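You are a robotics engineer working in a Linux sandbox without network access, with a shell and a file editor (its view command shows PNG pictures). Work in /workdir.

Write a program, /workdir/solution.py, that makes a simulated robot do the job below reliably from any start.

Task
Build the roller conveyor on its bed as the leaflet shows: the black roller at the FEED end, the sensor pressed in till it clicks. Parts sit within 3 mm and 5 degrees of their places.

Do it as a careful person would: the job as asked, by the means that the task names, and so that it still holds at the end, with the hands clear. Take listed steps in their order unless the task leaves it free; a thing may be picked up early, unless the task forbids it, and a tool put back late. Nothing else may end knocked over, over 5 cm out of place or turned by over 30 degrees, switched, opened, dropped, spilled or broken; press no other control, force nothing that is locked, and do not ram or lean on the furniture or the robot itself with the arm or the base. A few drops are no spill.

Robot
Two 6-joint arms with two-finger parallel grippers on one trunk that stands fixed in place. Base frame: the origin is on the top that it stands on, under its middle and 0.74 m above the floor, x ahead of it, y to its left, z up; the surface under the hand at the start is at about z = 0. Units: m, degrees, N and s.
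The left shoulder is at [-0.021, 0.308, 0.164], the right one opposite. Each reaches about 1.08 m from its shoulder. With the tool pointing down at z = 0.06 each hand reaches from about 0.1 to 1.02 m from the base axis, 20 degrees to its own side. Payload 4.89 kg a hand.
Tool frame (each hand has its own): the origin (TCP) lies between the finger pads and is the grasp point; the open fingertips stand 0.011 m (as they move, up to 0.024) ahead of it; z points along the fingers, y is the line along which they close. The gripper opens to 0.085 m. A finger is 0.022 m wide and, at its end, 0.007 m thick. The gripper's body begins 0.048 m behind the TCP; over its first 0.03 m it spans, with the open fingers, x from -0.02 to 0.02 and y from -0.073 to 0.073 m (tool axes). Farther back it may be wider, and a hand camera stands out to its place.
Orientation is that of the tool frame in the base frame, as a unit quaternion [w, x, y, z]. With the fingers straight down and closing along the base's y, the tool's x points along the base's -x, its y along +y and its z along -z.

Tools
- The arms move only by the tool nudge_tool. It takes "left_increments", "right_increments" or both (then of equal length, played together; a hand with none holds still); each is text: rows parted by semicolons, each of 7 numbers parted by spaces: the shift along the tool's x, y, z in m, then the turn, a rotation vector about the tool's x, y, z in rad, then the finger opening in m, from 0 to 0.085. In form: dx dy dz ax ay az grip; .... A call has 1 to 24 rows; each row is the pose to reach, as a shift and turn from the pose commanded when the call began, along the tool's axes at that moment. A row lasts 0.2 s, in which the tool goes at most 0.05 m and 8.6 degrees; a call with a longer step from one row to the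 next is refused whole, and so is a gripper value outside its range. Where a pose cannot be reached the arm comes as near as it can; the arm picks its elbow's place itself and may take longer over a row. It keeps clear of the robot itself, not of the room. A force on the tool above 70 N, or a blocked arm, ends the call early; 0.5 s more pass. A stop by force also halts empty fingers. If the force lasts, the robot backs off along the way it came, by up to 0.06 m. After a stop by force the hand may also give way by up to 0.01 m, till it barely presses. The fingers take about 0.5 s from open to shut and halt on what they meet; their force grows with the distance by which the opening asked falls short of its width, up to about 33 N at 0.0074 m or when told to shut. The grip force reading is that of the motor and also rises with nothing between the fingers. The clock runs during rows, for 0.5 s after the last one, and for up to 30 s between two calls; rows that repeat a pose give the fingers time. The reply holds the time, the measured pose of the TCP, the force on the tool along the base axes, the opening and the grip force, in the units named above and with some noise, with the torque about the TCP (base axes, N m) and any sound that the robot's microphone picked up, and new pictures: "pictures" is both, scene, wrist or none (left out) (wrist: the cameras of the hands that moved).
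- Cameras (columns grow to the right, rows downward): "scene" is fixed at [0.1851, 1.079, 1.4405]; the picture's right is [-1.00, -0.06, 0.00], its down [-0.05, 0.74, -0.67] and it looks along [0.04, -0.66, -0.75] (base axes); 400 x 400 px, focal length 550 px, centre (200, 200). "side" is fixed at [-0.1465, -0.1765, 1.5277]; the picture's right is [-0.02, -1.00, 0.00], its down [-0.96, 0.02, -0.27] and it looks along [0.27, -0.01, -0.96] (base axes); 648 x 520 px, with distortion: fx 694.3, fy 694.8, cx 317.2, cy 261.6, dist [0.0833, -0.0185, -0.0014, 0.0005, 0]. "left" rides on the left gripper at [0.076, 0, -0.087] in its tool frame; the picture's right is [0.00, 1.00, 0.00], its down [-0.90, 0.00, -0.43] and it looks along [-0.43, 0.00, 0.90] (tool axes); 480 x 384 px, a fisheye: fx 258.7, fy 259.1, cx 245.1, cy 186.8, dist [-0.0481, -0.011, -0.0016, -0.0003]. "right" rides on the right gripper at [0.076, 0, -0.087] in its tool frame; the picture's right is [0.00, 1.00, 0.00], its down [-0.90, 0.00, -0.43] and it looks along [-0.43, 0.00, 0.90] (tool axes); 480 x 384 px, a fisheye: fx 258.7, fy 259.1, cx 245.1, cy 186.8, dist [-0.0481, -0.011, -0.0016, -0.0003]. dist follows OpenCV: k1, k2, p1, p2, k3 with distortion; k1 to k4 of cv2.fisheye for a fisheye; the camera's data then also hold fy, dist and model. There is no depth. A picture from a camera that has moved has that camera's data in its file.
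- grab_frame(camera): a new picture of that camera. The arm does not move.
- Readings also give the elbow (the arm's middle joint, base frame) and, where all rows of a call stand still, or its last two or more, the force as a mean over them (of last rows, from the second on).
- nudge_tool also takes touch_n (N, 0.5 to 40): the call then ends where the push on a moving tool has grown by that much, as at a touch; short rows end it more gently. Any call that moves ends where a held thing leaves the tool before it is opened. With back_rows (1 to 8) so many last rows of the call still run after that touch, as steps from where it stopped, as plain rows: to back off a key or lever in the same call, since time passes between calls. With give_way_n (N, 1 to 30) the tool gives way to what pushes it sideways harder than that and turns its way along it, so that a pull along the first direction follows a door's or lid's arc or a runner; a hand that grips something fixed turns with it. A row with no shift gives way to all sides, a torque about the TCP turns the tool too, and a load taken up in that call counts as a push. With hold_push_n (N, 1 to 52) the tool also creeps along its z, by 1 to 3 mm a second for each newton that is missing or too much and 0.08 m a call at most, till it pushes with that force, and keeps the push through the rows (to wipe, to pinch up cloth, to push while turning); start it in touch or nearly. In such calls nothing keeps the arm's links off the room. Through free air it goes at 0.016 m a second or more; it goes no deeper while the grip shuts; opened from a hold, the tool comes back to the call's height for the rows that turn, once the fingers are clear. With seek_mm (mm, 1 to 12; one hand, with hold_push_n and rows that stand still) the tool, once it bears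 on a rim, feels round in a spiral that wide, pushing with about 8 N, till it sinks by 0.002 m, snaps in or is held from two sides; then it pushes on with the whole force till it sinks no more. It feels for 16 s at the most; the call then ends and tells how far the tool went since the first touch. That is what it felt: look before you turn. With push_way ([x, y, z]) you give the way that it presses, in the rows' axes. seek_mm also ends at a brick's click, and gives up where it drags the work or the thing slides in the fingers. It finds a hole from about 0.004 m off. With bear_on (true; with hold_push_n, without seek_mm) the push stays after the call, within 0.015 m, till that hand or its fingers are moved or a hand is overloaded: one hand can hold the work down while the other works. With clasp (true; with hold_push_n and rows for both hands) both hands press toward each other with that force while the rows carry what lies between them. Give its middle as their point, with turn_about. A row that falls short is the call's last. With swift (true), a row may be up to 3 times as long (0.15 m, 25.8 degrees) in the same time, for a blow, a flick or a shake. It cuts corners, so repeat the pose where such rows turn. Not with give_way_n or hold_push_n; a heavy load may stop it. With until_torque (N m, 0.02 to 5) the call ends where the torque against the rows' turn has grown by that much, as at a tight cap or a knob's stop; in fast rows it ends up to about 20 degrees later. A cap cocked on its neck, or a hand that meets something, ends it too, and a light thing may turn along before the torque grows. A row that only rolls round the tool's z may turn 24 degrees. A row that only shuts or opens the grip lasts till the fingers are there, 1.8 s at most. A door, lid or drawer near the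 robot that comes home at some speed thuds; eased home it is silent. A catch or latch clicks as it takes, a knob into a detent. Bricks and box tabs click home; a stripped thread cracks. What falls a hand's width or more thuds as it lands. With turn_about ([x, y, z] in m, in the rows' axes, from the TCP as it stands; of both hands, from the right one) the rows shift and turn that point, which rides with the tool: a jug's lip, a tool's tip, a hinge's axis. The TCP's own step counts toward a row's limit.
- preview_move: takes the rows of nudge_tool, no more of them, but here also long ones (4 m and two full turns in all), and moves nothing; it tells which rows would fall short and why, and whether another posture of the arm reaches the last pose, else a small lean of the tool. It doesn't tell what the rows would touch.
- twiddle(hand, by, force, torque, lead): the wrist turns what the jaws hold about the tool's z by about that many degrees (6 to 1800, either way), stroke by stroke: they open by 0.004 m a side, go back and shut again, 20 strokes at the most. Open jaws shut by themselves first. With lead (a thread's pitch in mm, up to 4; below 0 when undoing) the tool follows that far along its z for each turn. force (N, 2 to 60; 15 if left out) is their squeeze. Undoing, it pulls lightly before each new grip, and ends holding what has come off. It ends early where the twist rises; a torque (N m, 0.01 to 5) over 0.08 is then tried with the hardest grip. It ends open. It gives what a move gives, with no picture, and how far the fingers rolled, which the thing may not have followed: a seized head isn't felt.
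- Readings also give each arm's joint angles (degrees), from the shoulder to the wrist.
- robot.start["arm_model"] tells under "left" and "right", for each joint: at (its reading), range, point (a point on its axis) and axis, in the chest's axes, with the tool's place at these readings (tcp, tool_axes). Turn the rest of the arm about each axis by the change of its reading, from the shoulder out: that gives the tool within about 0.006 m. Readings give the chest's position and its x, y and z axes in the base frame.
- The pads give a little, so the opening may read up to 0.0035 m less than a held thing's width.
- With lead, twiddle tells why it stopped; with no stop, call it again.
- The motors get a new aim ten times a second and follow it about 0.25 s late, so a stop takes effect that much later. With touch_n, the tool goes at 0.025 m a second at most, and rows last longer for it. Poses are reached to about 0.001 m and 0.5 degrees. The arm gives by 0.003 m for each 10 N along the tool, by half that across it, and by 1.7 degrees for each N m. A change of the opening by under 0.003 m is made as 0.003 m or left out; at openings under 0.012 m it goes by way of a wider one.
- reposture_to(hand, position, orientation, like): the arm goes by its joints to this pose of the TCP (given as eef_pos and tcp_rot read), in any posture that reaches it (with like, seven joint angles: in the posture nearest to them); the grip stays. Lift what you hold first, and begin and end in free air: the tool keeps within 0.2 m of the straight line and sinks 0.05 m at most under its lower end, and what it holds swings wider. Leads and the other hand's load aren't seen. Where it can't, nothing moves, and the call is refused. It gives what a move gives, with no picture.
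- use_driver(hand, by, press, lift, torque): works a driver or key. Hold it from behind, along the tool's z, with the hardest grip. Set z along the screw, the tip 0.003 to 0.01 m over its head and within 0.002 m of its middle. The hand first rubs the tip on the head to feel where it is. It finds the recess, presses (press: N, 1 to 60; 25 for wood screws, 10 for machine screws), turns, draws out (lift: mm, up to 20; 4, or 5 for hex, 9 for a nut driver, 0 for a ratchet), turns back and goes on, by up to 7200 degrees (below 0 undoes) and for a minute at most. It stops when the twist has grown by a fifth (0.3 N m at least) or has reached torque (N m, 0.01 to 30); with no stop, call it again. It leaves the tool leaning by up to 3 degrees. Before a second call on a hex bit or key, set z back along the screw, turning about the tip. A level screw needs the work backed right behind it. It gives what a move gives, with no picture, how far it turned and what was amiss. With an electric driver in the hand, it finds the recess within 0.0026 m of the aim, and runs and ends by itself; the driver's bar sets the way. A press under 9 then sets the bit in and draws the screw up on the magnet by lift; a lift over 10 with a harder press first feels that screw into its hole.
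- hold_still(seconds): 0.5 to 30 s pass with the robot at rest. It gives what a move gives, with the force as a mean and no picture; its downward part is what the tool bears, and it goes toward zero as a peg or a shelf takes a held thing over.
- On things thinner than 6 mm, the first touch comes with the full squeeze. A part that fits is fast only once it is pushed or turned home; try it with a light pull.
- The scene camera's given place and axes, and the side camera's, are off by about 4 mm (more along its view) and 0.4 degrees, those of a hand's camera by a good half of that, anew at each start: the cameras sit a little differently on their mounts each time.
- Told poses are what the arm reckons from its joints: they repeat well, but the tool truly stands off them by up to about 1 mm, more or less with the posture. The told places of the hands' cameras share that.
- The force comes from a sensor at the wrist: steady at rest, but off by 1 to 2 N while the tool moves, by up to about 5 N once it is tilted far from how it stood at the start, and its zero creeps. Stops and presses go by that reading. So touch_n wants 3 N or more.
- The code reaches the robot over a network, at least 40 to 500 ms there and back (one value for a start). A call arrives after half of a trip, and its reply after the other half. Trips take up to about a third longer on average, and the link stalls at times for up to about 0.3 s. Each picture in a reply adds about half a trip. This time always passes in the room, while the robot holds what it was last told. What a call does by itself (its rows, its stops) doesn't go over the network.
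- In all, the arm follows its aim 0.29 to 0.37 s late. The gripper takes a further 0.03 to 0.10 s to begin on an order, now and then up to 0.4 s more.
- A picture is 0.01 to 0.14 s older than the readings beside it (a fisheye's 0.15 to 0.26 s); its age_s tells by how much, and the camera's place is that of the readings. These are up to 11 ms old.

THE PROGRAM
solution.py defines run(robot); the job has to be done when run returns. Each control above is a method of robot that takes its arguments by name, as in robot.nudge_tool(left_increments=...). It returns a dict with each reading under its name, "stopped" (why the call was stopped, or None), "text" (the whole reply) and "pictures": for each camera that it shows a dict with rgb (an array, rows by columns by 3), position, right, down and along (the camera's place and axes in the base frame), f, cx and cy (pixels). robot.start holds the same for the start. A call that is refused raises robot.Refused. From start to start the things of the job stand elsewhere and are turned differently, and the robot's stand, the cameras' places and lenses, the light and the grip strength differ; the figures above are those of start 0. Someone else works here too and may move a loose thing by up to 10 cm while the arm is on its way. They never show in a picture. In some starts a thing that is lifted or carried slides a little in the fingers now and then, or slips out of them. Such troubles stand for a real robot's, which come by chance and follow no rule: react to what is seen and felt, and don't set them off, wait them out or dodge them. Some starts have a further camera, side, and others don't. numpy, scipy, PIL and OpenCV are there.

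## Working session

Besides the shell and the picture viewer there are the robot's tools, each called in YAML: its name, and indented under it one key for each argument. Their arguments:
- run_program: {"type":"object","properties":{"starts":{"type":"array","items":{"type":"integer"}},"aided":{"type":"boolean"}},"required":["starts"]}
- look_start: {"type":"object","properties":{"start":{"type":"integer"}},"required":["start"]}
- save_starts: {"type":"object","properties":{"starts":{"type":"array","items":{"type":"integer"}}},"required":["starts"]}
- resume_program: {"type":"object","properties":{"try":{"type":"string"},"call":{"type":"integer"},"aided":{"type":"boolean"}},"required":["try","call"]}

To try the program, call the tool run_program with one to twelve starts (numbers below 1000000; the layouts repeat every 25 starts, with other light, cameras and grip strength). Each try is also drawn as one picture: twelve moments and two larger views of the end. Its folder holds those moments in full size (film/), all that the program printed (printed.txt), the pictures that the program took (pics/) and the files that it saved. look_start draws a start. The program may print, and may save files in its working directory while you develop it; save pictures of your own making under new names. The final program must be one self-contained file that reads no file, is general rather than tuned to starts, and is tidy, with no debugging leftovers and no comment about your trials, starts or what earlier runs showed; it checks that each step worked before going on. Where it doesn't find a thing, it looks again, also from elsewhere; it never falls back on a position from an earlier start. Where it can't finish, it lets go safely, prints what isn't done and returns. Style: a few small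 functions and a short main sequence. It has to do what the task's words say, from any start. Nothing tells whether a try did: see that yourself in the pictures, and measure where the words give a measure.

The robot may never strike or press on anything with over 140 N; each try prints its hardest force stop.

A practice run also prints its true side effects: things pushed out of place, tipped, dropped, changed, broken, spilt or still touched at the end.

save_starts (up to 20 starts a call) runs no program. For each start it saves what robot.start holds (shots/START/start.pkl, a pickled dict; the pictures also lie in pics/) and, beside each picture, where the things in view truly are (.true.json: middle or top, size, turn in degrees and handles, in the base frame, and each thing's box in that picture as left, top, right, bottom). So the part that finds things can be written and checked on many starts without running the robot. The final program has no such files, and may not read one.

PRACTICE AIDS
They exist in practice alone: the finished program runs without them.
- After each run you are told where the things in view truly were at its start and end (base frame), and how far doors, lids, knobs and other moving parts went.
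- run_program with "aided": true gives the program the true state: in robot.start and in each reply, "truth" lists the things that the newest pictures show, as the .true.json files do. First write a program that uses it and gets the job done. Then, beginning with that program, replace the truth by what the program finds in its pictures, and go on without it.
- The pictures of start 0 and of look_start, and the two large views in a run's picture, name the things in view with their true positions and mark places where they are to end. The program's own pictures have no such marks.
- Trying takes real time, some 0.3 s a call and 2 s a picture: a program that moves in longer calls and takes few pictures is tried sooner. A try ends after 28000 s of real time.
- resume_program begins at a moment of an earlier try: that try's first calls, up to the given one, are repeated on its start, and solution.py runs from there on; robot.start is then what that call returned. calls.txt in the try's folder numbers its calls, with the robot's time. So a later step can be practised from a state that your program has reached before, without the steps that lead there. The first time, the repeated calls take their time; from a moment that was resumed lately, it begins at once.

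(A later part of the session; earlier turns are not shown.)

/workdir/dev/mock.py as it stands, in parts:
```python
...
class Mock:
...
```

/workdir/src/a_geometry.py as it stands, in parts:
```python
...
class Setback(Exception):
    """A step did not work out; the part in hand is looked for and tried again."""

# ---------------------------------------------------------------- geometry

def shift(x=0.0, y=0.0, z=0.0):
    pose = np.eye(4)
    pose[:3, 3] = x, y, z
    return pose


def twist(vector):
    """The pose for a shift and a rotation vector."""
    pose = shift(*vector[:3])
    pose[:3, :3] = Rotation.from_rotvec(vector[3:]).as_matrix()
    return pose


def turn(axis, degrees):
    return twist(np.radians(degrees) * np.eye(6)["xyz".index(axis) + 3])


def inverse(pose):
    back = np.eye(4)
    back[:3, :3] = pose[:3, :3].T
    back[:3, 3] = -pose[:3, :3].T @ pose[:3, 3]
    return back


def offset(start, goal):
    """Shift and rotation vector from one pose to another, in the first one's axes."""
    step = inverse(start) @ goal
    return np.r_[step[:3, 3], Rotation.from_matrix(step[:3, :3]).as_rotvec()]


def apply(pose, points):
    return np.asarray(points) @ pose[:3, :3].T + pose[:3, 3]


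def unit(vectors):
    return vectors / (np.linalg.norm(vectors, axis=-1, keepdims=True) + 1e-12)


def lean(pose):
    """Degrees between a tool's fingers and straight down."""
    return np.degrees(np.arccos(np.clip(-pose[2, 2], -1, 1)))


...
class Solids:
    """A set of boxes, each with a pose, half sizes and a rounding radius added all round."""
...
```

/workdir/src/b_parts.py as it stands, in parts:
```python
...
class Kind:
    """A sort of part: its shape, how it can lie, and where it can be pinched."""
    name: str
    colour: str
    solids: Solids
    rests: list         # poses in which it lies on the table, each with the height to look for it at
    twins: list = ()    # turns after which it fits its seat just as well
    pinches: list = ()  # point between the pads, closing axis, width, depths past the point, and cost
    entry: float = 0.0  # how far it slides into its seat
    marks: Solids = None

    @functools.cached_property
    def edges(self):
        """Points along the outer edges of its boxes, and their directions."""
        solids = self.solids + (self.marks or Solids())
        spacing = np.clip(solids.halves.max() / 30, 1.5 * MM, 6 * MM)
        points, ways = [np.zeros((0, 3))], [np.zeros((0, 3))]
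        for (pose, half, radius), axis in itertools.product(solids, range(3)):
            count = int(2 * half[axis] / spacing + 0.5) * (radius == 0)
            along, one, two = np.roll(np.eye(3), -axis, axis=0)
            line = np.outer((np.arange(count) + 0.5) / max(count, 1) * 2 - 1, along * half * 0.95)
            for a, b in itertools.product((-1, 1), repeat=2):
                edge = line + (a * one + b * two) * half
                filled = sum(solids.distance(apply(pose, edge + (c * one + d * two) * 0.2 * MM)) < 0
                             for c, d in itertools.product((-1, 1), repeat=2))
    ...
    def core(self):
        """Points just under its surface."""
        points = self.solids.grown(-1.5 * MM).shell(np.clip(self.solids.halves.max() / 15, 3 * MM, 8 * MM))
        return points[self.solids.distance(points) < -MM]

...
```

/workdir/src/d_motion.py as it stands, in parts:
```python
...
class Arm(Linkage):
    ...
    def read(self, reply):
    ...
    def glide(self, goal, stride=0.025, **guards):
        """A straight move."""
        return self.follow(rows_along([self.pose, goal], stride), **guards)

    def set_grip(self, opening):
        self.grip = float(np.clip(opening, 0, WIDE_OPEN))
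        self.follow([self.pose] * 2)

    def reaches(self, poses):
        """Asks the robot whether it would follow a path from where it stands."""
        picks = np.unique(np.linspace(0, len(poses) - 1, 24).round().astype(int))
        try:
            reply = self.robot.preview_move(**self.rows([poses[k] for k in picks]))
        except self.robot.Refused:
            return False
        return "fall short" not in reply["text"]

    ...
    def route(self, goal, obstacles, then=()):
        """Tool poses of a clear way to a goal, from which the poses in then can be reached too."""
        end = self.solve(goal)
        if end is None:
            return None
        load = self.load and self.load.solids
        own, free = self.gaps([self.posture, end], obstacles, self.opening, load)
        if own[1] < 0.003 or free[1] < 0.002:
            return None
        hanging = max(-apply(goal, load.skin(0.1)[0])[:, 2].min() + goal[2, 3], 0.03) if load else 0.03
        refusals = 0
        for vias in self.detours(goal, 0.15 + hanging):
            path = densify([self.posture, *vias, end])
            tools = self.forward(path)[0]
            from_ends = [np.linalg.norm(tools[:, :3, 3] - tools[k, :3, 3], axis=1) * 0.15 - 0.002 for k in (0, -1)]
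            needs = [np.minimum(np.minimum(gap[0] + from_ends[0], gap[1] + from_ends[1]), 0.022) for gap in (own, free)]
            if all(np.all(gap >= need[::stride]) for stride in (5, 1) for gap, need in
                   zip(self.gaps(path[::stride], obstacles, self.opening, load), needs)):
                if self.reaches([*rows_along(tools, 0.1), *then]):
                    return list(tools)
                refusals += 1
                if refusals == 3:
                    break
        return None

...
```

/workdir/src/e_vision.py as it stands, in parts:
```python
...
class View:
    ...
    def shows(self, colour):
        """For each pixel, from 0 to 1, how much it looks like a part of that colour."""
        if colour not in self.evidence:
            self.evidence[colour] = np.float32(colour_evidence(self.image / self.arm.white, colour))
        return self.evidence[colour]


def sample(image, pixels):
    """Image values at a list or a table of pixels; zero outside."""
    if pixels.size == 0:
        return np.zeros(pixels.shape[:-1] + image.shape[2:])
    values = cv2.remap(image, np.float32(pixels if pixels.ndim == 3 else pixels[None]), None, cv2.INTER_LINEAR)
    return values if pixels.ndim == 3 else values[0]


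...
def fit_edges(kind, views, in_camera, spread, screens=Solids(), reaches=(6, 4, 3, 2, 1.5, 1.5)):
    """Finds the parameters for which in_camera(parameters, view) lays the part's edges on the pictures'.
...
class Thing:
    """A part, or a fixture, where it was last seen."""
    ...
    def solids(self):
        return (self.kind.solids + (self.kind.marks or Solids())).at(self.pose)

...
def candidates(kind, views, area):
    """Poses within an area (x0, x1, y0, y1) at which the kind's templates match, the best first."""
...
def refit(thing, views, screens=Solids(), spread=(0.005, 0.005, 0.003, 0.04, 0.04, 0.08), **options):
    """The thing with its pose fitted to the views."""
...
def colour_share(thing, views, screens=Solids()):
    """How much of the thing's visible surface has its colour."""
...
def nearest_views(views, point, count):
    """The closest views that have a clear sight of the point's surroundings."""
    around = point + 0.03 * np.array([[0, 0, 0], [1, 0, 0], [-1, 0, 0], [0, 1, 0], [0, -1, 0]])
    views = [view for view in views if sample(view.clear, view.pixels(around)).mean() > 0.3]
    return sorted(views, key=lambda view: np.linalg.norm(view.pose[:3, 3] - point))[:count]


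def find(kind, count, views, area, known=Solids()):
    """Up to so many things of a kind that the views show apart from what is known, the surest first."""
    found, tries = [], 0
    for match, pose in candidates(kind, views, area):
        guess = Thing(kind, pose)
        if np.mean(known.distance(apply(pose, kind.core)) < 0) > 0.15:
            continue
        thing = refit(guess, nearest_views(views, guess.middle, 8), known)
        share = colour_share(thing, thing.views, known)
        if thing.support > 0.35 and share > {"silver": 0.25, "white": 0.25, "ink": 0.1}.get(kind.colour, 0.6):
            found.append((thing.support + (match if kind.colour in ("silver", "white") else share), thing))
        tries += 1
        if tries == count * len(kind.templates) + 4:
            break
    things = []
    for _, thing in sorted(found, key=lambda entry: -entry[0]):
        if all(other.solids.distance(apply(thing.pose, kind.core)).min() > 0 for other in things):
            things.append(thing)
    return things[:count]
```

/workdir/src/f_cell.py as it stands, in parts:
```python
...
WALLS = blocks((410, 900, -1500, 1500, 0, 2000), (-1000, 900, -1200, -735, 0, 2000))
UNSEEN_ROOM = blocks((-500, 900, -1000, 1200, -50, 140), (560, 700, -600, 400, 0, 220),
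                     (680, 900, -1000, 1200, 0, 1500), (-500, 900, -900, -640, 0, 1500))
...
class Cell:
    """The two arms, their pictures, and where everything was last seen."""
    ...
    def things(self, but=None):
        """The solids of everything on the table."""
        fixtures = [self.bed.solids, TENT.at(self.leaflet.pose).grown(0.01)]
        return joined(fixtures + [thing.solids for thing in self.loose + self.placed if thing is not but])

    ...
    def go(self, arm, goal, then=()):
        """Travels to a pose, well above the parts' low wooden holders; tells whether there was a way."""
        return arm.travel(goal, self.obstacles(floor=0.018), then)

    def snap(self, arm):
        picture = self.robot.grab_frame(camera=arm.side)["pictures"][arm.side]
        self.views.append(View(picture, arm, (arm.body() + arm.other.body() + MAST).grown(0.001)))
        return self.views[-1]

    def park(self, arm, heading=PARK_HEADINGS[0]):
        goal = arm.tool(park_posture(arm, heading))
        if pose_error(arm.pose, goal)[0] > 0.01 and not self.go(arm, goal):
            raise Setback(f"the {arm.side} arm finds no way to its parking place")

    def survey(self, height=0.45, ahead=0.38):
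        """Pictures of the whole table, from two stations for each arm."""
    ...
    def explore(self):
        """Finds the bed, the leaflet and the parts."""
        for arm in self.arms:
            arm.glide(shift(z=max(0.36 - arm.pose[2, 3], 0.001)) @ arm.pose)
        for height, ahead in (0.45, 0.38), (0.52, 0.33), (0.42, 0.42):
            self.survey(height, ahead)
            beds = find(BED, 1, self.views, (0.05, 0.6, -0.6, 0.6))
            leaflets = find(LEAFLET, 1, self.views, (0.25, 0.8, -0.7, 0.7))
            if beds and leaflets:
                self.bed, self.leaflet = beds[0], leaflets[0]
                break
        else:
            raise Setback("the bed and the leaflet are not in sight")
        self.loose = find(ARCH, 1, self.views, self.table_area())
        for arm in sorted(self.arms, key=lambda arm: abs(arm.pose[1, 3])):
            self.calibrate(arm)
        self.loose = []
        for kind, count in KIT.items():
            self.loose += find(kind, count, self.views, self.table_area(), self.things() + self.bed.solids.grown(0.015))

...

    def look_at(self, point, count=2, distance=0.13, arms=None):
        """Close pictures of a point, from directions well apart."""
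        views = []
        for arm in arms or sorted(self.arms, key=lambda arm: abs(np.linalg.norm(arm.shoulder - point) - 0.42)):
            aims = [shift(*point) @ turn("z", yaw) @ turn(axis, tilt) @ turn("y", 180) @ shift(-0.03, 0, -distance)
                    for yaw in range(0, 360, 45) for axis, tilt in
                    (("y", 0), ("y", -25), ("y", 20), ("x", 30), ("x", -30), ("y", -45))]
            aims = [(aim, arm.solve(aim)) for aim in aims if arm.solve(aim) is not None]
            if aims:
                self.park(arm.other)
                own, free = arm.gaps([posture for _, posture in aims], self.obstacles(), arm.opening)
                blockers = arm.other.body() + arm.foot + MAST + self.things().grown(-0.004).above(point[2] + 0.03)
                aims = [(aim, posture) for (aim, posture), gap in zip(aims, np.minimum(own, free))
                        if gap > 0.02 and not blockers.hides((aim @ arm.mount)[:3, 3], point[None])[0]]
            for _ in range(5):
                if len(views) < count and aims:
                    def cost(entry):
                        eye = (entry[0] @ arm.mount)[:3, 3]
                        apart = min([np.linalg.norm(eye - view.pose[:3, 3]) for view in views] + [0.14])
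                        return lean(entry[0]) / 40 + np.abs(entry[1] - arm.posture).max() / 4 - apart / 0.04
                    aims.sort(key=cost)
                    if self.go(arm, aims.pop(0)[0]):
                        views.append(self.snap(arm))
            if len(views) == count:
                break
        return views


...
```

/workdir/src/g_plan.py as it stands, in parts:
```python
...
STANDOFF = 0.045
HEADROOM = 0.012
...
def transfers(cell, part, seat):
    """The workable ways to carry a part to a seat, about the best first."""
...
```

```bash
cd /workdir; cat > src/h_job.py <<'E'
from g_plan import *


# ---------------------------------------------------------------- picking and seating

def log(*args):  # dev
    print(*args, flush=True)  # dev


def show(pose_a, pose_b):  # dev
    return np.round(offset(pose_a, pose_b) * [1000, 1000, 1000, 57.3, 57.3, 57.3], 1).tolist()  # dev


def confirmed(thing, view, screens):
    """Whether a view shows the thing where it is thought to be."""
    support = refit(thing, [view], screens, spread=[1e-5] * 6, reaches=(2,)).support
    share = colour_share(thing, [view], screens)
    log(f"    confirm {thing.kind.name} support {support:.2f} share {share:.2f}")  # dev
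    return support > 0.35 and share > (0.25 if thing.kind.colour in ("silver", "white") else 0.6)


def look_again(cell, part):
    """Looks for a part round where it was; it is struck off the list if it is gone."""
    cell.loose.remove(part)
    x, y, z = part.middle
    views = cell.look_at(np.array([x, y, 0.02]), distance=0.25)
    found = find(part.kind, 1, views, (x - 0.27, x + 0.27, y - 0.27, y + 0.27), cell.things())
    cell.loose += found
    raise Setback(f"the {part.kind.name} was not where it had been seen")


def inspect(cell, part):
    """Measures a small part from close by; a sensor's pose gets its z axis toward the red dot."""
    views = cell.look_at(part.middle)
    screens = cell.things(but=part)
    turns = (0, 90) if part.kind is SENSOR else (0,)
    fits = [refit(Thing(part.kind, shift(*part.middle) @ turn("z", yaw) @ shift(*-part.middle) @ part.pose), views, screens,
                  spread=(0.005, 0.005, 0.003, 0.04, 0.04, 0.3), reaches=(10, 8, 6, 4, 3, 2, 1.5, 1.5)) for yaw in turns]
    best = max(fits, key=lambda fit: fit.support)
    log("    inspect", show(part.pose, best.pose), [round(f.support, 2) for f in fits], np.round(best.middle, 4))  # dev
    if not views or not all([confirmed(best, view, screens) for view in views]):
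        look_again(cell, part)
    part.pose, part.views = best.pose, views
    if part.kind is SENSOR:
        find_dot(cell, part)


def redness(pose, view):
    """How red the middle of the sensor's top face looks, or None where the view does not show it."""
    points = apply(pose, [(x, y, 0.015) for x in (-0.002, 0, 0.002) for y in (-0.002, 0, 0.002)])
    pixels = view.pixels(points)
    if unit(view.pose[:3, 3] - points[4]) @ pose[:3, 2] < 0.3 or sample(view.clear, pixels).min() < 1:
        return None
    return sample(view.shows("red"), pixels).mean()


def find_dot(cell, sensor):
    for end in turn("x", 0), turn("x", 180):
        pose = sensor.pose @ end
        views = sensor.views + cell.look_at(sensor.middle, 1, facing=unit(pose[:3, 2] + 1.2 * UP))
        red = [redness(pose, view) for view in views]
        log("    dot", red)  # dev
        if max(value or 0 for value in red) > 0.4:
            sensor.pose = pose
            return
    raise Setback("the sensor's red dot is not in sight")


def measure_load(arm, view, screens=Solids()):
    """Fits the part in the fingers to a view from the same hand."""
    load, pads = arm.load, shift(z=0.012)
    rest = inverse(pads) @ load.pose
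    state, load.support = fit_edges(
        load.kind, [view], lambda state, view: inverse(view.pose) @ arm.pose @ pads @ twist(state) @ rest,
        (0.003, 0.0005, 0.002, 0.01, 0.05, 0.015), screens, reaches=(10, 8, 6, 4, 3, 2, 1.5, 1.5))
    log("    in hand", show(np.eye(4), twist(state)), f"support {load.support:.2f}")  # dev
    load.pose = pads @ twist(state) @ rest


def pick(cell, part, transfer):
    arm = transfer.arm
    view = cell.snap(arm)
    screens = cell.things(but=part)
    seen = refit(part, [view, *part.views[:3]], screens, spread=(0.003, 0.003, 0.002, 0.03, 0.03, 0.04))
    log("    hover", show(part.pose, seen.pose), f"support {seen.support:.2f}")  # dev
    if not confirmed(seen, view, screens):
        look_again(cell, part)
    part.pose = seen.pose
    grasp = part.pose @ transfer.grasp
    arm.glide(grasp @ shift(z=-0.03))
    stopped = arm.glide(grasp, stride=0.005, touch_n=6)
    log("    down", stopped, show(grasp, arm.pose), arm.force)  # dev
    if stopped and offset(arm.pose, grasp)[2] > 0.003:
        arm.glide(grasp @ shift(z=-STANDOFF))
        raise Setback(f"the fingers met something beside the {part.kind.name}")
    arm.set_grip(0)
    log("    grip", arm.opening, show(grasp, arm.pose), arm.force)  # dev
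    if not transfer.width - 0.0045 < arm.opening < transfer.width + 0.002:
        arm.set_grip(transfer.opening)
        arm.glide(grasp @ shift(z=-STANDOFF))
        look_again(cell, part)
    cell.loose.remove(part)
    arm.load = Thing(part.kind, inverse(transfer.grasp))
    stopped = arm.glide(shift(z=part.kind.entry + HEADROOM + 0.006) @ grasp, stride=0.008)
    log("    lifted", stopped, arm.opening, arm.force)  # dev
    measure_load(arm, cell.snap(arm))


def seat_part(cell, step, transfer):
    arm, kind = transfer.arm, step.kind
    hover = shift(z=kind.entry + HEADROOM)
    goal = step.seat(cell) @ transfer.twin @ inverse(arm.load.pose)
    if not cell.go(arm, hover @ goal, then=[goal]):
        raise Setback(f"there is no way to the {kind.name}'s seat")
    view = cell.snap(arm)
    measure_load(arm, view)
    for support in step.supports(cell):
        screens = cell.things(but=support) + arm.load.solids.at(arm.pose)
        seen = refit(support, [view], screens, spread=(0.0015, 0.0015, 0.0008, 0.004, 0.004, 0.005), reaches=(4, 3, 2, 1.5))
        log("    support", support.kind.name, show(support.pose, seen.pose), f"{seen.support:.2f}")  # dev
        if seen.support > 0.4:
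            support.pose = seen.pose
    goal = step.seat(cell) @ transfer.twin @ inverse(arm.load.pose)
    arm.glide(shift(z=kind.entry + 0.004) @ goal)
    stopped = arm.glide(shift(z=-0.0015) @ goal, stride=0.002, touch_n=6)
    log("    lowered", stopped, np.round((arm.pose[:3, 3] - goal[:3, 3]) * 1000, 1), arm.force, arm.torque)  # dev
    if kind is SENSOR:
        stopped = arm.glide(shift(z=-0.008) @ goal, stride=0.001, touch_n=25)
        log("    pressed", stopped, np.round((arm.pose[:3, 3] - goal[:3, 3]) * 1000, 1), arm.force, arm.text)  # dev
    arm.set_grip(transfer.release)
    arm.load = None
    arm.glide(arm.pose @ shift(z=-STANDOFF), stride=0.015)
    part = Thing(kind, step.seat(cell) @ transfer.twin)
    seen = refit(part, [cell.snap(arm)], cell.things(), spread=(0.0015, 0.0015, 0.001, 0.01, 0.01, 0.01))
    log("    placed", show(part.pose, seen.pose), f"support {seen.support:.2f}")  # dev
    cell.placed.append(seen)


@dataclass
class Step:
    """A part and its seat: a place on the bed, or on parts that earlier steps set."""
    kind: Kind
    place: np.ndarray
    on: tuple = ()

    def supports(self, cell):
        return [cell.placed[index] for index in self.on] or [cell.bed]

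    def seat(self, cell):
        pose = cell.bed.pose @ self.place
        if self.on:
            drifts = [cell.placed[index].middle - apply(STEPS[index].seat_on_bed(cell), STEPS[index].kind.core.mean(0))
                      for index in self.on]
            pose = shift(*np.mean(drifts, axis=0)) @ pose
        return pose

    def seat_on_bed(self, cell):
        return cell.bed.pose @ self.place


STEPS = ([Step(FRAME, shift(0, y, 0.012)) for y in (0.04, -0.04)]
         + [Step(BLACK_ROLLER if x == NOTCHES[0] else SILVER_ROLLER, shift(x * MM, 0, 0.051) @ turn("z", 90), (0, 1))
            for x in NOTCHES]
         + [Step(RAIL, shift(0, y, 0.062), (index,)) for index, y in enumerate((0.04, -0.04))]
         + [Step(END_STOP, shift(0.145, 0, 0.012)), Step(ARCH, shift(0.04, 0, 0.012)),
            Step(SENSOR, shift(0.04, 0, 0.135), (11,))])


def install(cell, step):
    parts = [part for part in cell.loose if part.kind is step.kind]
    if not parts:
        raise Setback(f"no {step.kind.name} is in sight")
    part = parts[0]
    if step.kind in (BLACK_ROLLER, SILVER_ROLLER, SENSOR):
        inspect(cell, part)
    for transfer in itertools.islice(transfers(cell, part, step.seat(cell)), 8):
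        arm, grasp = transfer.arm, part.pose @ transfer.grasp
        log(f"  {arm.side} lean {lean(grasp):.0f}/{lean(step.seat(cell) @ transfer.twin @ transfer.grasp):.0f}",  # dev
            transfer.opening, transfer.release, transfer.park, np.round(transfer.grasp[:3, 3], 3))  # dev
        cell.park(arm.other, transfer.park)
        arm.set_grip(transfer.opening)
        if cell.go(arm, grasp @ shift(z=-STANDOFF), then=[grasp]):
            pick(cell, part, transfer)
            seat_part(cell, step, transfer)
            return
    raise Setback(f"no grasp takes the {step.kind.name} to its seat")


def run(robot):
    cell = Cell(robot)
    cell.explore()
    log([(t.kind.name, np.round(t.middle, 3).tolist(), round(t.support, 2)) for t in cell.loose])  # dev
    for step in STEPS:
        for _ in range(3):
            log(step.kind.name)  # dev
            try:
                install(cell, step)
                break
            except Setback as setback:
                print(setback)
                if any(arm.load for arm in cell.arms):
                    return
        else:
            return
    for arm in cell.arms:
        cell.park(arm)
E
python - <<'E'
p='/workdir/src/f_cell.py'
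s=open(p).read()
s=s.replace("distance=0.13, arms=None):","distance=0.13, facing=None):")
s=s.replace("for arm in arms or sorted(","for arm in sorted(")
s=s.replace('''                        return lean(entry[0]) / 40''','''                        if facing is not None:
                            apart = 0.5 * unit(eye - point) @ facing
                        return lean(entry[0]) / 40''')
open(p,'w').write(s)
E
cat > dev/rec.py <<'E'
import pickle,time
class Recorder:
    """Wraps the robot, keeps every call and reply for offline replay."""
    def __init__(s,robot):
        s.robot=robot; s.start=robot.start; s.Refused=robot.Refused; s.calls=[]
    def __getattr__(s,name):
        f=getattr(s.robot,name)
        def call(**kw):
            try: r=f(**kw)
            except s.Refused as e:
                s.calls.append((name,kw,str(e))); raise
            s.calls.append((name,kw,r)); return r
        return call
    def save(s): pickle.dump((s.start,s.calls),open('rec.pkl','wb'))
class Replay:
    class Refused(Exception): pass
    def __init__(s,path): s.start,s.calls=pickle.load(open(path,'rb')); s.k=0
    def __getattr__(s,name):
        def call(**kw):
            if s.k>=len(s.calls): raise SystemExit('replay over')
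            n,k,r=s.calls[s.k]; s.k+=1
            if n!=name: raise SystemExit(f'replay diverged at {s.k}: {n} vs {name}')
            if isinstance(r,str): raise s.Refused(r)
            return r
        return call
E
cat > solution.py <<'E'
import sys; sys.path[:0]=['/workdir/dev','/workdir/src']
import h_job, rec
def run(robot):
    r=rec.Recorder(robot)
    try: h_job.run(r)
    finally: r.save()
E
```

```text
(no output)
```

run_program:
  starts: [17]

```text
start 17: the program crashed; ended at 4 s after 2 calls; force stops 0; side effects: none; picture: runs/010_start17/film.png
truly, at the start (base frame, m): side frame middle [0.39, -0.297, 0.039], turned -79.0 degrees; guide rail middle [0.151, -0.238, 0.008], turned 137.0 degrees; side frame middle [0.442, -0.287, 0.039], turned -79.0 degrees; guide rail middle [0.292, -0.283, 0.008], turned -100.0 degrees; drive roller middle [0.233, 0.387, 0.018], turned -89.0 degrees; roller middle [0.234, 0.347, 0.018], turned -89.0 degrees; roller middle [0.234, 0.307, 0.018], turned -89.0 degrees; roller middle [0.323, 0.561, 0.012], turned -45.0 degrees; roller middle [0.232, 0.467, 0.018], turned -89.0 degrees; roller middle [0.232, 0.427, 0.018], turned -89.0 degrees; sensor arch middle [0.584, 0.365, 0.058], turned 82.0 degrees; end stop middle [0.445, 0.13, 0.044], turned 2.0 degrees; counting sensor middle [0.471, 0.274, 0.012], turned 134.0 degrees; leaflet middle [0.604, 0.024, 0.133], turned -91.0 degrees; frame rack middle [0.416, -0.292, 0.009], turned -79.0 degrees; slotted block middle [0.445, 0.13, 0.009], turned 2.0 degrees
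truly, at the end (base frame, m): side frame middle [0.39, -0.297, 0.039], turned -79.0 degrees; guide rail middle [0.151, -0.238, 0.008], turned 137.0 degrees; side frame middle [0.442, -0.287, 0.039], turned -79.0 degrees; guide rail middle [0.292, -0.283, 0.008], turned -100.0 degrees; drive roller middle [0.233, 0.387, 0.018], turned -89.0 degrees; roller middle [0.234, 0.347, 0.018], turned -89.0 degrees; roller middle [0.234, 0.307, 0.018], turned -89.0 degrees; roller middle [0.323, 0.561, 0.012], turned -45.0 degrees; roller middle [0.232, 0.467, 0.018], turned -89.0 degrees; roller middle [0.232, 0.427, 0.018], turned -89.0 degrees; sensor arch middle [0.584, 0.365, 0.058], turned 82.0 degrees; end stop middle [0.445, 0.13, 0.044], turned 2.0 degrees; counting sensor middle [0.471, 0.274, 0.012], turned 134.0 degrees; leaflet middle [0.604, 0.024, 0.133], turned -91.0 degrees
Traceback (most recent call last):
  File "solution.py", line 5, in run
    try: h_job.run(r)
         ~~~~~~~~~^^^
  File "/workdir/src/h_job.py", line 191, in run
    cell.explore()
    ~~~~~~~~~~~~^^
  File "/workdir/src/f_cell.py", line 91, in explore
    raise Setback("the bed and the leaflet are not in sight")
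a_geometry.Setback: the bed and the leaflet are not in sight
```

```bash
cd /workdir; sed -i 's/1200, -50, 140)/1200, -50, 50)/' src/f_cell.py; python - <<'E'
import sys; sys.path[:0]=['dev','src']
from mock import Mock
from h_job import *
c=Cell(Mock(17)); print(len(c.survey()))
E
```

```text
8
```

run_program:
  starts: [17]

```text
start 17: the program crashed; ended at 86 s after 74 calls; force stops 0; side effects: none; picture: runs/011_start17/film.png
truly, at the start (base frame, m): side frame middle [0.39, -0.297, 0.039], turned -79.0 degrees; guide rail middle [0.151, -0.238, 0.008], turned 137.0 degrees; side frame middle [0.442, -0.287, 0.039], turned -79.0 degrees; guide rail middle [0.292, -0.283, 0.008], turned -100.0 degrees; drive roller middle [0.233, 0.387, 0.018], turned -89.0 degrees; roller middle [0.234, 0.347, 0.018], turned -89.0 degrees; roller middle [0.234, 0.307, 0.018], turned -89.0 degrees; roller middle [0.323, 0.561, 0.012], turned -45.0 degrees; roller middle [0.232, 0.467, 0.018], turned -89.0 degrees; roller middle [0.232, 0.427, 0.018], turned -89.0 degrees; sensor arch middle [0.584, 0.365, 0.058], turned 82.0 degrees; end stop middle [0.445, 0.13, 0.044], turned 2.0 degrees; counting sensor middle [0.471, 0.274, 0.012], turned 134.0 degrees; leaflet middle [0.604, 0.024, 0.133], turned -91.0 degrees; frame rack middle [0.416, -0.292, 0.009], turned -79.0 degrees; slotted block middle [0.445, 0.13, 0.009], turned 2.0 degrees
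truly, at the end (base frame, m): side frame middle [0.39, -0.297, 0.039], turned -79.0 degrees; guide rail middle [0.151, -0.238, 0.008], turned 137.0 degrees; side frame middle [0.442, -0.287, 0.039], turned -79.0 degrees; guide rail middle [0.292, -0.283, 0.008], turned -100.0 degrees; drive roller middle [0.233, 0.387, 0.018], turned -89.0 degrees; roller middle [0.234, 0.347, 0.018], turned -89.0 degrees; roller middle [0.234, 0.307, 0.018], turned -89.0 degrees; roller middle [0.323, 0.561, 0.012], turned -45.0 degrees; roller middle [0.232, 0.467, 0.018], turned -89.0 degrees; roller middle [0.232, 0.427, 0.018], turned -89.0 degrees; sensor arch middle [0.584, 0.365, 0.058], turned 82.0 degrees; end stop middle [0.445, 0.13, 0.044], turned 2.0 degrees; counting sensor middle [0.471, 0.274, 0.012], turned 134.0 degrees; slotted block middle [0.445, 0.13, 0.009], turned 2.0 degrees; leaflet middle [0.604, 0.024, 0.133], turned -91.0 degrees; conveyor bed middle [0.31, 0.05, 0.012], turned -90.0 degrees
Traceback (most recent call last):
  File "solution.py", line 5, in run
    try: h_job.run(r)
         ~~~~~~~~~^^^
  File "/workdir/src/h_job.py", line 191, in run
    cell.explore()
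    ~~~~~~~~~~~~^^
  File "/workdir/src/f_cell.py", line 91, in explore
    raise Setback("the bed and the leaflet are not in sight")
a_geometry.Setback: the bed and the leaflet are not in sight
```

```bash
cd /workdir; cat > dev/t7.py <<'E'
import sys; sys.path[:0]=['/workdir/dev','/workdir/src']
from rec import Replay
from h_job import *
c=Cell(Replay('/workdir/runs/011_start17/rec.pkl'))
for arm in c.arms: arm.glide(shift(z=max(0.36 - arm.pose[2, 3], 0.001)) @ arm.pose)
c.survey(); print([a.white for a in c.arms])
for k,area in ((BED,(0.05, 0.6, -0.6, 0.6)),(LEAFLET,(0.25, 0.8, -0.7, 0.7))):
    for m,p in candidates(k,c.views,area)[:3]:
        g=Thing(k,p); vs=nearest_views(c.views,g.middle,8); t=refit(g,vs); print(k.name,m,g.middle,len(vs),t.support,colour_share(t,vs))
E
python dev/t7.py
```

```text
[array([138. , 138. , 124.8]), array([182.4, 174. , 156. ])]
bed 0.33281302 [0.308      0.01824084 0.018     ] 7 0.67082477 0.5263857
bed 0.1286518 [ 0.27334485 -0.04419892  0.018     ] 6 0.17504796 0.211284
bed 0.11634211 [ 0.33936002 -0.04158811  0.018     ] 7 0.24196309 0.2140769
leaflet 0.3238455 [0.57674516 0.026      0.13173793] 4 0.6797688 0.15311864
leaflet 0.16304192 [ 0.41641839 -0.11446171  0.13173793] 6 0.16987143 0.33885482
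leaflet 0.15723547 [ 0.32774516 -0.259       0.13173793] 5 0.17951882 0.33353603
```

```bash
cd /workdir; python - <<'E'
p='src/b_parts.py'
s=open(p).read()
s=s.replace('''    marks: Solids = None

''','''    marks: Solids = None

    @property
    def least_share(self):
        """How much of its surface must show its colour; fixtures and grey parts are told by their edges."""
        return 0.1 if self.marks else 0.25 if self.colour in ("silver", "white") else 0.6

''')
open(p,'w').write(s)
p='src/e_vision.py'
s=open(p).read()
s=s.replace('''share > {"silver": 0.25, "white": 0.25, "ink": 0.1}.get(kind.colour, 0.6):''','share > kind.least_share:')
open(p,'w').write(s)
p='src/h_job.py'
s=open(p).read()
s=s.replace('''share > (0.25 if thing.kind.colour in ("silver", "white") else 0.6)''','share > thing.kind.least_share')
open(p,'w').write(s)
E
```

```text
(no output)
```

run_program:
  starts: [17]

```text
start 17: the program ran to its end; ended at 223 s after 146 calls; force stops 0; side effects: line roller1 is still touched; picture: runs/012_start17/film.png
truly, at the start (base frame, m): side frame middle [0.39, -0.297, 0.039], turned -79.0 degrees; guide rail middle [0.151, -0.238, 0.008], turned 137.0 degrees; side frame middle [0.442, -0.287, 0.039], turned -79.0 degrees; guide rail middle [0.292, -0.283, 0.008], turned -100.0 degrees; drive roller middle [0.233, 0.387, 0.018], turned -89.0 degrees; roller middle [0.234, 0.347, 0.018], turned -89.0 degrees; roller middle [0.234, 0.307, 0.018], turned -89.0 degrees; roller middle [0.323, 0.561, 0.012], turned -45.0 degrees; roller middle [0.232, 0.467, 0.018], turned -89.0 degrees; roller middle [0.232, 0.427, 0.018], turned -89.0 degrees; sensor arch middle [0.584, 0.365, 0.058], turned 82.0 degrees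; end stop middle [0.445, 0.13, 0.044], turned 2.0 degrees; counting sensor middle [0.471, 0.274, 0.012], turned 134.0 degrees; leaflet middle [0.604, 0.024, 0.133], turned -91.0 degrees; frame rack middle [0.416, -0.292, 0.009], turned -79.0 degrees; slotted block middle [0.445, 0.13, 0.009], turned 2.0 degrees
truly, at the end (base frame, m): side frame middle [0.27, 0.05, 0.043], turned 90.0 degrees; guide rail middle [0.151, -0.238, 0.008], turned 137.0 degrees; side frame middle [0.35, 0.05, 0.043], turned -90.0 degrees; guide rail middle [0.292, -0.283, 0.008], turned -100.0 degrees; drive roller middle [0.233, 0.386, 0.049], turned -89.0 degrees; roller middle [0.234, 0.347, 0.018], turned -89.0 degrees; roller middle [0.234, 0.307, 0.018], turned -89.0 degrees; roller middle [0.323, 0.561, 0.012], turned -45.0 degrees; roller middle [0.232, 0.467, 0.018], turned -89.0 degrees; roller middle [0.232, 0.427, 0.018], turned -89.0 degrees; sensor arch middle [0.584, 0.365, 0.058], turned 82.0 degrees; end stop middle [0.445, 0.13, 0.044], turned 2.0 degrees; counting sensor middle [0.471, 0.274, 0.012], turned 134.0 degrees; roller cradle middle [0.233, 0.406, 0.006], turned -89.0 degrees; arch stand middle [0.41, 0.415, 0.009], turned 0.0 degrees; slotted block middle [0.445, 0.13, 0.009], turned 2.0 degrees
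ort 0.76
    confirm side frame support 0.83 share 0.99
    down None [0.3, -0.1, -0.1, 0.1, 0.3, 0.2] [ 0.  -0.2  0.3]
    grip 0.01 [0.3, -0.1, -0.2, 0.1, 0.3, 0.2] [ 0.1 -0.4  0.9]
    lifted None 0.01 [-0.1 -0.1 -1.1]
    in hand [-0.2, 0.3, 1.2, 0.1, 0.7, 0.2] support 0.88
    in hand [0.0, 0.1, -0.1, 0.0, -0.2, -0.2] support 0.92
    support bed [0.1, -0.3, 0.7, -0.1, -0.0, -0.0] 0.74
    lowered stopped in row 13 (right hand): the force on the tool changed by as much as was asked; the commanded pose now lies on the row's line, as far along as the tool got [0.2 0.3 0.2] [-0.4  0.7  1.1] [-0.09 -0.06 -0.01]
    placed [0.1, -0.5, -0.1, 0.1, 0.1, 0.2] support 0.96
side frame
  right lean 1/0 0.032 0.032 0.3 [-0.     0.     0.047]
    hover [0.2, 0.3, 2.8, -0.7, -0.3, 0.1] support 0.78
    confirm side frame support 0.90 share 0.99
    down None [-0.1, -0.3, 0.0, 0.1, -0.2, 0.1] [-0.8 -0.3  0.6]
    grip 0.01 [-0.1, -0.3, -0.1, 0.2, -0.1, 0.1] [-0.7 -0.4  0.9]
    lifted None 0.01 [-0.5 -0.3 -1.3]
    in hand [-0.6, -0.2, 0.2, -0.1, -0.0, -0.1] support 0.80
    in hand [0.1, 0.4, 1.4, 0.2, 0.1, 0.4] support 0.87
    support bed [-0.1, 0.0, -0.1, -0.0, -0.0, 0.0] 0.79
    lowered stopped in row 12 (right hand): the force on the tool changed by as much as was asked; the commanded pose now lies on the row's line, as far along as the tool got [0.2 0.2 1.4] [-0.4  0.2 -1. ] [-0.06 -0.11 -0.01]
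    placed [-0.5, 0.3, 0.2, -0.0, 0.0, 0.0] support 0.95
black roller
    inspect [0.4, -0.3, -0.1, 0.0, -0.7, 0.4] [np.float32(0.71)] [0.2336 0.3873 0.0181]
    confirm black roller support 0.74 share 0.94
    confirm black roller support 0.68 share 0.89
  right lean 1/0 0.0285 0.046 0.3 [-0.     0.     0.019]
  right lean 1/0 0.0285 0.046 0.3 [-0.     0.     0.023]
  right lean 1/0 0.0285 0.046 0.3 [-0.     0.     0.019]
  right lean 1/0 0.031 0.046 0.3 [-0.     0.     0.026]
  right lean 1/0 0.0285 0.046 0.3 [-0.     0.     0.023]
  right lean 1/0 0.031 0.046 0.3 [-0.     0.     0.026]
  right lean 1/0 0.0285 0.046 0.3 [0.014 0.    0.019]
  left lean 14/15 0.0285 0.046 0.3 [0.005 0.    0.019]
    hover [-0.1, -0.5, -0.7, -0.0, 0.3, -0.3] support 0.71
    confirm black roller support 0.67 share 0.96
    down None [-0.2, -0.7, -0.2, 0.1, -0.2, 0.1] [-0.9 -0.1  0.4]
    grip 0.024 [-0.2, -0.7, -0.3, 0.1, -0.2, 0.1] [-1.  -0.2  1.2]
    lifted None 0.024 [-1.  -0.8 -1. ]
    in hand [-2.6, 0.2, 0.8, 0.0, 0.6, 0.5] support 0.70
there is no way to the black roller's seat
```

```bash
cd /workdir; cat runs/012_start17/printed.txt | cut -c1-250
```

```text
[('side frame', [0.443, -0.286, 0.04], np.float32(0.7)), ('side frame', [0.39, -0.296, 0.041], np.float32(0.7)), ('guide rail', [0.15, -0.24, 0.006], np.float32(0.9)), ('guide rail', [0.292, -0.283, 0.01], np.float32(0.79)), ('end stop', [0.445, 0.13
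side frame
  right lean 1/0 0.032 0.032 0.3 [-0.     0.     0.047]
  right lean 1/0 0.032 0.032 0.3 [-0.     0.     0.047]
    hover [-0.4, 0.3, 3.4, -0.2, 0.4, -0.1] support 0.76
    confirm side frame support 0.83 share 0.99
    down None [0.3, -0.1, -0.1, 0.1, 0.3, 0.2] [ 0.  -0.2  0.3]
    grip 0.01 [0.3, -0.1, -0.2, 0.1, 0.3, 0.2] [ 0.1 -0.4  0.9]
    lifted None 0.01 [-0.1 -0.1 -1.1]
    in hand [-0.2, 0.3, 1.2, 0.1, 0.7, 0.2] support 0.88
    in hand [0.0, 0.1, -0.1, 0.0, -0.2, -0.2] support 0.92
    support bed [0.1, -0.3, 0.7, -0.1, -0.0, -0.0] 0.74
    lowered stopped in row 13 (right hand): the force on the tool changed by as much as was asked; the commanded pose now lies on the row's line, as far along as the tool got [0.2 0.3 0.2] [-0.4  0.7  1.1] [-0.09 -0.06 -0.01]
    placed [0.1, -0.5, -0.1, 0.1, 0.1, 0.2] support 0.96
side frame
  right lean 1/0 0.032 0.032 0.3 [-0.     0.     0.047]
    hover [0.2, 0.3, 2.8, -0.7, -0.3, 0.1] support 0.78
    confirm side frame support 0.90 share 0.99
    down None [-0.1, -0.3, 0.0, 0.1, -0.2, 0.1] [-0.8 -0.3  0.6]
    grip 0.01 [-0.1, -0.3, -0.1, 0.2, -0.1, 0.1] [-0.7 -0.4  0.9]
    lifted None 0.01 [-0.5 -0.3 -1.3]
    in hand [-0.6, -0.2, 0.2, -0.1, -0.0, -0.1] support 0.80
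    in hand [0.1, 0.4, 1.4, 0.2, 0.1, 0.4] support 0.87
    support bed [-0.1, 0.0, -0.1, -0.0, -0.0, 0.0] 0.79
    lowered stopped in row 12 (right hand): the force on the tool changed by as much as was asked; the commanded pose now lies on the row's line, as far along as the tool got [0.2 0.2 1.4] [-0.4  0.2 -1. ] [-0.06 -0.11 -0.01]
    placed [-0.5, 0.3, 0.2, -0.0, 0.0, 0.0] support 0.95
black roller
    inspect [0.4, -0.3, -0.1, 0.0, -0.7, 0.4] [np.float32(0.71)] [0.2336 0.3873 0.0181]
    confirm black roller support 0.74 share 0.94
    confirm black roller support 0.68 share 0.89
  right lean 1/0 0.0285 0.046 0.3 [-0.     0.     0.019]
  right lean 1/0 0.0285 0.046 0.3 [-0.     0.     0.023]
  right lean 1/0 0.0285 0.046 0.3 [-0.     0.     0.019]
  right lean 1/0 0.031 0.046 0.3 [-0.     0.     0.026]
  right lean 1/0 0.0285 0.046 0.3 [-0.     0.     0.023]
  right lean 1/0 0.031 0.046 0.3 [-0.     0.     0.026]
  right lean 1/0 0.0285 0.046 0.3 [0.014 0.    0.019]
  left lean 14/15 0.0285 0.046 0.3 [0.005 0.    0.019]
    hover [-0.1, -0.5, -0.7, -0.0, 0.3, -0.3] support 0.71
    confirm black roller support 0.67 share 0.96
    down None [-0.2, -0.7, -0.2, 0.1, -0.2, 0.1] [-0.9 -0.1  0.4]
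    grip 0.024 [-0.2, -0.7, -0.3, 0.1, -0.2, 0.1] [-1.  -0.2  1.2]
    lifted None 0.024 [-1.  -0.8 -1. ]
    in hand [-2.6, 0.2, 0.8, 0.0, 0.6, 0.5] support 0.70
there is no way to the black roller's seat
```

```bash
cd /workdir; python - <<'E'
p='src/a_geometry.py'
s=open(p).read()
s=s.replace('''# ---------------------------------------------------------------- geometry
''','''def log(*args):  # dev
    print(*[round(float(a), 4) if isinstance(a, (float, np.floating)) else a for a in args], flush=True)  # dev


def show(pose_a, pose_b):  # dev
    return np.round(offset(pose_a, pose_b) * [1000, 1000, 1000, 57.3, 57.3, 57.3], 1).tolist()  # dev


# ---------------------------------------------------------------- geometry
''')
open(p,'w').write(s)
p='src/h_job.py'
s=open(p).read()
a=s.index("def log("); b=s.index("def confirmed")
s=s[:a]+s[b:]
open(p,'w').write(s)
p='src/d_motion.py'
s=open(p).read()
s=s.replace('''        if own[1] < 0.003 or free[1] < 0.002:
''','''        if own[1] < 0.003 or free[1] < 0.002:
            log("    route: goal blocked", own[1], free[1])  # dev
''')
s=s.replace('''        return "fall short" not in reply["text"]''','''        if "fall short" in reply["text"]:  # dev
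            log("    preview:", reply["text"][:260])  # dev
        return "fall short" not in reply["text"]''')
s=s.replace('''                    break
        return None
''','''                    break
        log("    route: none", own, free, np.degrees(self.posture).round(), np.degrees(end).round())  # dev
        return None
''')
open(p,'w').write(s)
E
cat > dev/replay.py <<'E'
import sys; sys.path[:0]=['/workdir/dev','/workdir/src']
from rec import Replay
import h_job,cProfile,pstats
pr=cProfile.Profile(); pr.enable()
try: h_job.run(Replay(f'/workdir/runs/{sys.argv[1]}/rec.pkl'))
finally:
    pr.disable()
    if len(sys.argv)>2: pstats.Stats(pr).sort_stats('cumtime').print_stats(28)
E
python dev/replay.py 012_start17 p | grep -v '^$' | cut -c1-330 | tail -75 | grep -v 'in hand\|confirm\|  down\|  grip\|lifted\|lowered'
```

```text
    route: none [0.08385873 0.03060803] [0.21068125 0.03064967] [-17. -14.  92.  -0.   0.   0.] [ 69.  52.  53.  -1.  -1. 113.]
  right lean 1/0 0.0285 0.046 0.3 [-0.     0.     0.023]
    preview: right hand would fall short: row 21, 22, 23, 24 (row 21: joint 6 at its end (1 is at the shoulder); short by 0.012 m and 81.0 degrees; no clear posture reaches the last pose from here; it does with the tool turned by [0.0, 15.0, 0.0] degrees about the base axe
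    preview: right hand would fall short: row 20, 21, 22, 23, 24 (row 20: joint 6 at its end (1 is at the shoulder); short by 0.015 m and 86.0 degrees; no clear posture reaches the last pose from here; it does with the tool turned by [0.0, 15.0, 0.0] degrees about the base
    preview: right hand would fall short: row 21, 22, 23, 24 (row 21: joint 6 at its end (1 is at the shoulder); short by 0.017 m and 76.0 degrees; no clear posture reaches the last pose from here; it does with the tool turned by [0.0, 15.0, 0.0] degrees about the base axe
    route: none [0.08385873 0.03051053] [0.21068125 0.03444659] [-17. -14.  92.  -0.   0.   0.] [ 69.  52.  53.  -1.  -1. 113.]
  right lean 1/0 0.0285 0.046 0.3 [-0.     0.     0.019]
    preview: right hand would fall short: row 21, 22, 23, 24 (row 21: joint 6 at its end (1 is at the shoulder); short by 0.012 m and 81.0 degrees; no clear posture reaches the last pose from here; it does with the tool turned by [0.0, 15.0, 0.0] degrees about the base axe
    preview: right hand would fall short: row 20, 21, 22, 23, 24 (row 20: joint 6 at its end (1 is at the shoulder); short by 0.015 m and 86.0 degrees; no clear posture reaches the last pose from here; it does with the tool turned by [0.0, 15.0, 0.0] degrees about the base
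    preview: right hand would fall short: row 21, 22, 23, 24 (row 21: joint 6 at its end (1 is at the shoulder); short by 0.017 m and 76.0 degrees; no clear posture reaches the last pose from here; it does with the tool turned by [0.0, 15.0, 0.0] degrees about the base axe
    route: none [0.08385873 0.03060803] [0.21068125 0.03064967] [-17. -14.  92.  -0.   0.   0.] [ 69.  52.  53.  -1.  -1. 113.]
  right lean 1/0 0.031 0.046 0.3 [-0.     0.     0.026]
    preview: right hand would fall short: row 21, 22, 23, 24 (row 21: joint 6 at its end (1 is at the shoulder); short by 0.012 m and 81.0 degrees; no clear posture reaches the last pose from here; it does with the tool turned by [0.0, 15.0, 0.0] degrees about the base axe
    preview: right hand would fall short: row 20, 21, 22, 23, 24 (row 20: joint 6 at its end (1 is at the shoulder); short by 0.015 m and 86.0 degrees; no clear posture reaches the last pose from here; it does with the tool turned by [0.0, 15.0, 0.0] degrees about the base
    preview: right hand would fall short: row 21, 22, 23, 24 (row 21: joint 6 at its end (1 is at the shoulder); short by 0.017 m and 76.0 degrees; no clear posture reaches the last pose from here; it does with the tool turned by [0.0, 15.0, 0.0] degrees about the base axe
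    route: none [0.08385873 0.03054846] [0.21068125 0.0373002 ] [-17. -14.  92.  -0.   0.   0.] [ 69.  52.  53.  -1.  -1. 113.]
  right lean 1/0 0.0285 0.046 0.3 [-0.     0.     0.023]
    preview: right hand would fall short: row 21, 22, 23, 24 (row 21: joint 6 at its end (1 is at the shoulder); short by 0.012 m and 81.0 degrees; no clear posture reaches the last pose from here; it does with the tool turned by [0.0, 15.0, 0.0] degrees about the base axe
    preview: right hand would fall short: row 20, 21, 22, 23, 24 (row 20: joint 6 at its end (1 is at the shoulder); short by 0.015 m and 86.0 degrees; no clear posture reaches the last pose from here; it does with the tool turned by [0.0, 15.0, 0.0] degrees about the base
    preview: right hand would fall short: row 21, 22, 23, 24 (row 21: joint 6 at its end (1 is at the shoulder); short by 0.017 m and 76.0 degrees; no clear posture reaches the last pose from here; it does with the tool turned by [0.0, 15.0, 0.0] degrees about the base axe
    route: none [0.08385873 0.03051053] [0.21068557 0.03444659] [-17. -14.  92.  -0.   0.   0.] [ 69.  52.  53.  -1.  -1. 113.]
  right lean 1/0 0.031 0.046 0.3 [-0.     0.     0.026]
    preview: right hand would fall short: row 21, 22, 23, 24 (row 21: joint 6 at its end (1 is at the shoulder); short by 0.012 m and 81.0 degrees; no clear posture reaches the last pose from here; it does with the tool turned by [0.0, 15.0, 0.0] degrees about the base axe
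    preview: right hand would fall short: row 20, 21, 22, 23, 24 (row 20: joint 6 at its end (1 is at the shoulder); short by 0.015 m and 86.0 degrees; no clear posture reaches the last pose from here; it does with the tool turned by [0.0, 15.0, 0.0] degrees about the base
    preview: right hand would fall short: row 21, 22, 23, 24 (row 21: joint 6 at its end (1 is at the shoulder); short by 0.017 m and 76.0 degrees; no clear posture reaches the last pose from here; it does with the tool turned by [0.0, 15.0, 0.0] degrees about the base axe
    route: none [0.08385873 0.03054846] [0.21068125 0.0373002 ] [-17. -14.  92.  -0.   0.   0.] [ 69.  52.  53.  -1.  -1. 113.]
  right lean 1/0 0.0285 0.046 0.3 [0.014 0.    0.019]
    preview: right hand would fall short: row 21, 22, 23, 24 (row 21: joint 6 at its end (1 is at the shoulder); short by 0.011 m and 81.0 degrees; another posture of the arm reaches the last pose)
    preview: right hand would fall short: row 20, 21, 22, 23, 24 (row 20: joint 6 at its end (1 is at the shoulder); short by 0.014 m and 85.0 degrees; another posture of the arm reaches the last pose)
    preview: right hand would fall short: row 21, 22, 23, 24 (row 21: joint 6 at its end (1 is at the shoulder); short by 0.017 m and 75.0 degrees; another posture of the arm reaches the last pose)
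    route: none [0.08385873 0.04323614] [0.21068557 0.03064967] [-17. -14.  92.  -0.   0.   0.] [ 68.  52.  52.  -1.  -1. 114.]
  left lean 14/15 0.0285 0.046 0.3 [0.005 0.    0.019]
    hover [-0.1, -0.5, -0.7, -0.0, 0.3, -0.3] support 0.71
    preview: left hand would fall short: row 23 (row 23: joint 6 at its end (1 is at the shoulder); short by 0.051 m and 211.0 degrees; another posture of the arm reaches the last pose)
    preview: left hand would fall short: row 23 (row 23: joint 6 at its end (1 is at the shoulder); short by 0.052 m and 213.0 degrees; another posture of the arm reaches the last pose)
    preview: left hand would fall short: row 22 (row 22: joint 6 at its end (1 is at the shoulder); short by 0.028 m and 212.0 degrees; another posture of the arm reaches the last pose)
    route: none [0.04191215 0.08290716] [0.0173991  0.00452953] [ 26. -35. 154.  13.  -6. 156.] [-33. -11. 146. -13.  -9.  32.]
there is no way to the black roller's seat
         7666496 function calls (7663956 primitive calls) in 38.857 seconds
   Ordered by: cumulative time
   List reduced from 421 to 28 due to restriction <28>
   ncalls  tottime  percall  cumtime  percall filename:lineno(function)
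        1    0.000    0.000   38.843   38.843 /workdir/src/h_job.py:181(run)
        3    0.001    0.000   19.870    6.623 /workdir/src/h_job.py:161(install)
        1    0.000    0.000   18.962   18.962 /workdir/src/f_cell.py:79(explore)
       10    0.003    0.000   17.401    1.740 /workdir/src/e_vision.py:225(find)
      842    0.112    0.000   16.288    0.019 /workdir/src/d_motion.py:105(gaps)
       36    0.000    0.000   15.363    0.427 /workdir/src/f_cell.py:35(go)
       36    0.000    0.000   15.346    0.426 /workdir/src/d_motion.py:172(travel)
       36    0.011    0.000   15.203    0.422 /workdir/src/d_motion.py:145(route)
2657/1993    0.002    0.000   14.283    0.007 {built-in method builtins.all}
      732    0.009    0.000   14.274    0.020 /workdir/src/d_motion.py:162(<genexpr>)
     9251   12.986    0.001   13.021    0.001 /workdir/src/a_geometry.py:104(distance)
       10    0.156    0.016    9.242    0.924 /workdir/src/e_vision.py:175(candidates)
     1031    2.338    0.002    7.399    0.007 /workdir/src/a_geometry.py:129(hides)
   423153    6.997    0.000    6.997    0.000 {method 'reduce' of 'numpy.ufunc' objects}
     7694    0.047    0.000    6.864    0.001 {built-in method builtins.sum}
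       77    0.121    0.002    5.900    0.077 /workdir/src/e_vision.py:110(fit_edges)
       70    0.001    0.000    5.607    0.080 /workdir/src/e_vision.py:197(refit)
     2199    0.003    0.000    5.402    0.002 /workdir/src/e_vision.py:188(<genexpr>)
     1149    5.328    0.005    5.328    0.005 {filter2D}
      685    0.033    0.000    4.346    0.006 /workdir/src/e_vision.py:98(visible_edges)
       24    0.303    0.013    3.577    0.149 /workdir/src/e_vision.py:159(plan_view)
       14    0.054    0.004    3.460    0.247 /workdir/src/g_plan.py:45(transfers)
       62    0.009    0.000    2.699    0.044 /workdir/src/e_vision.py:206(colour_share)
   100795    0.042    0.000    2.646    0.000 {method 'min' of 'numpy.ndarray' objects}
   181676    0.067    0.000    2.169    0.000 {method 'max' of 'numpy.ndarray' objects}
      186    0.006    0.000    1.978    0.011 /workdir/src/g_plan.py:30(clearance)
```

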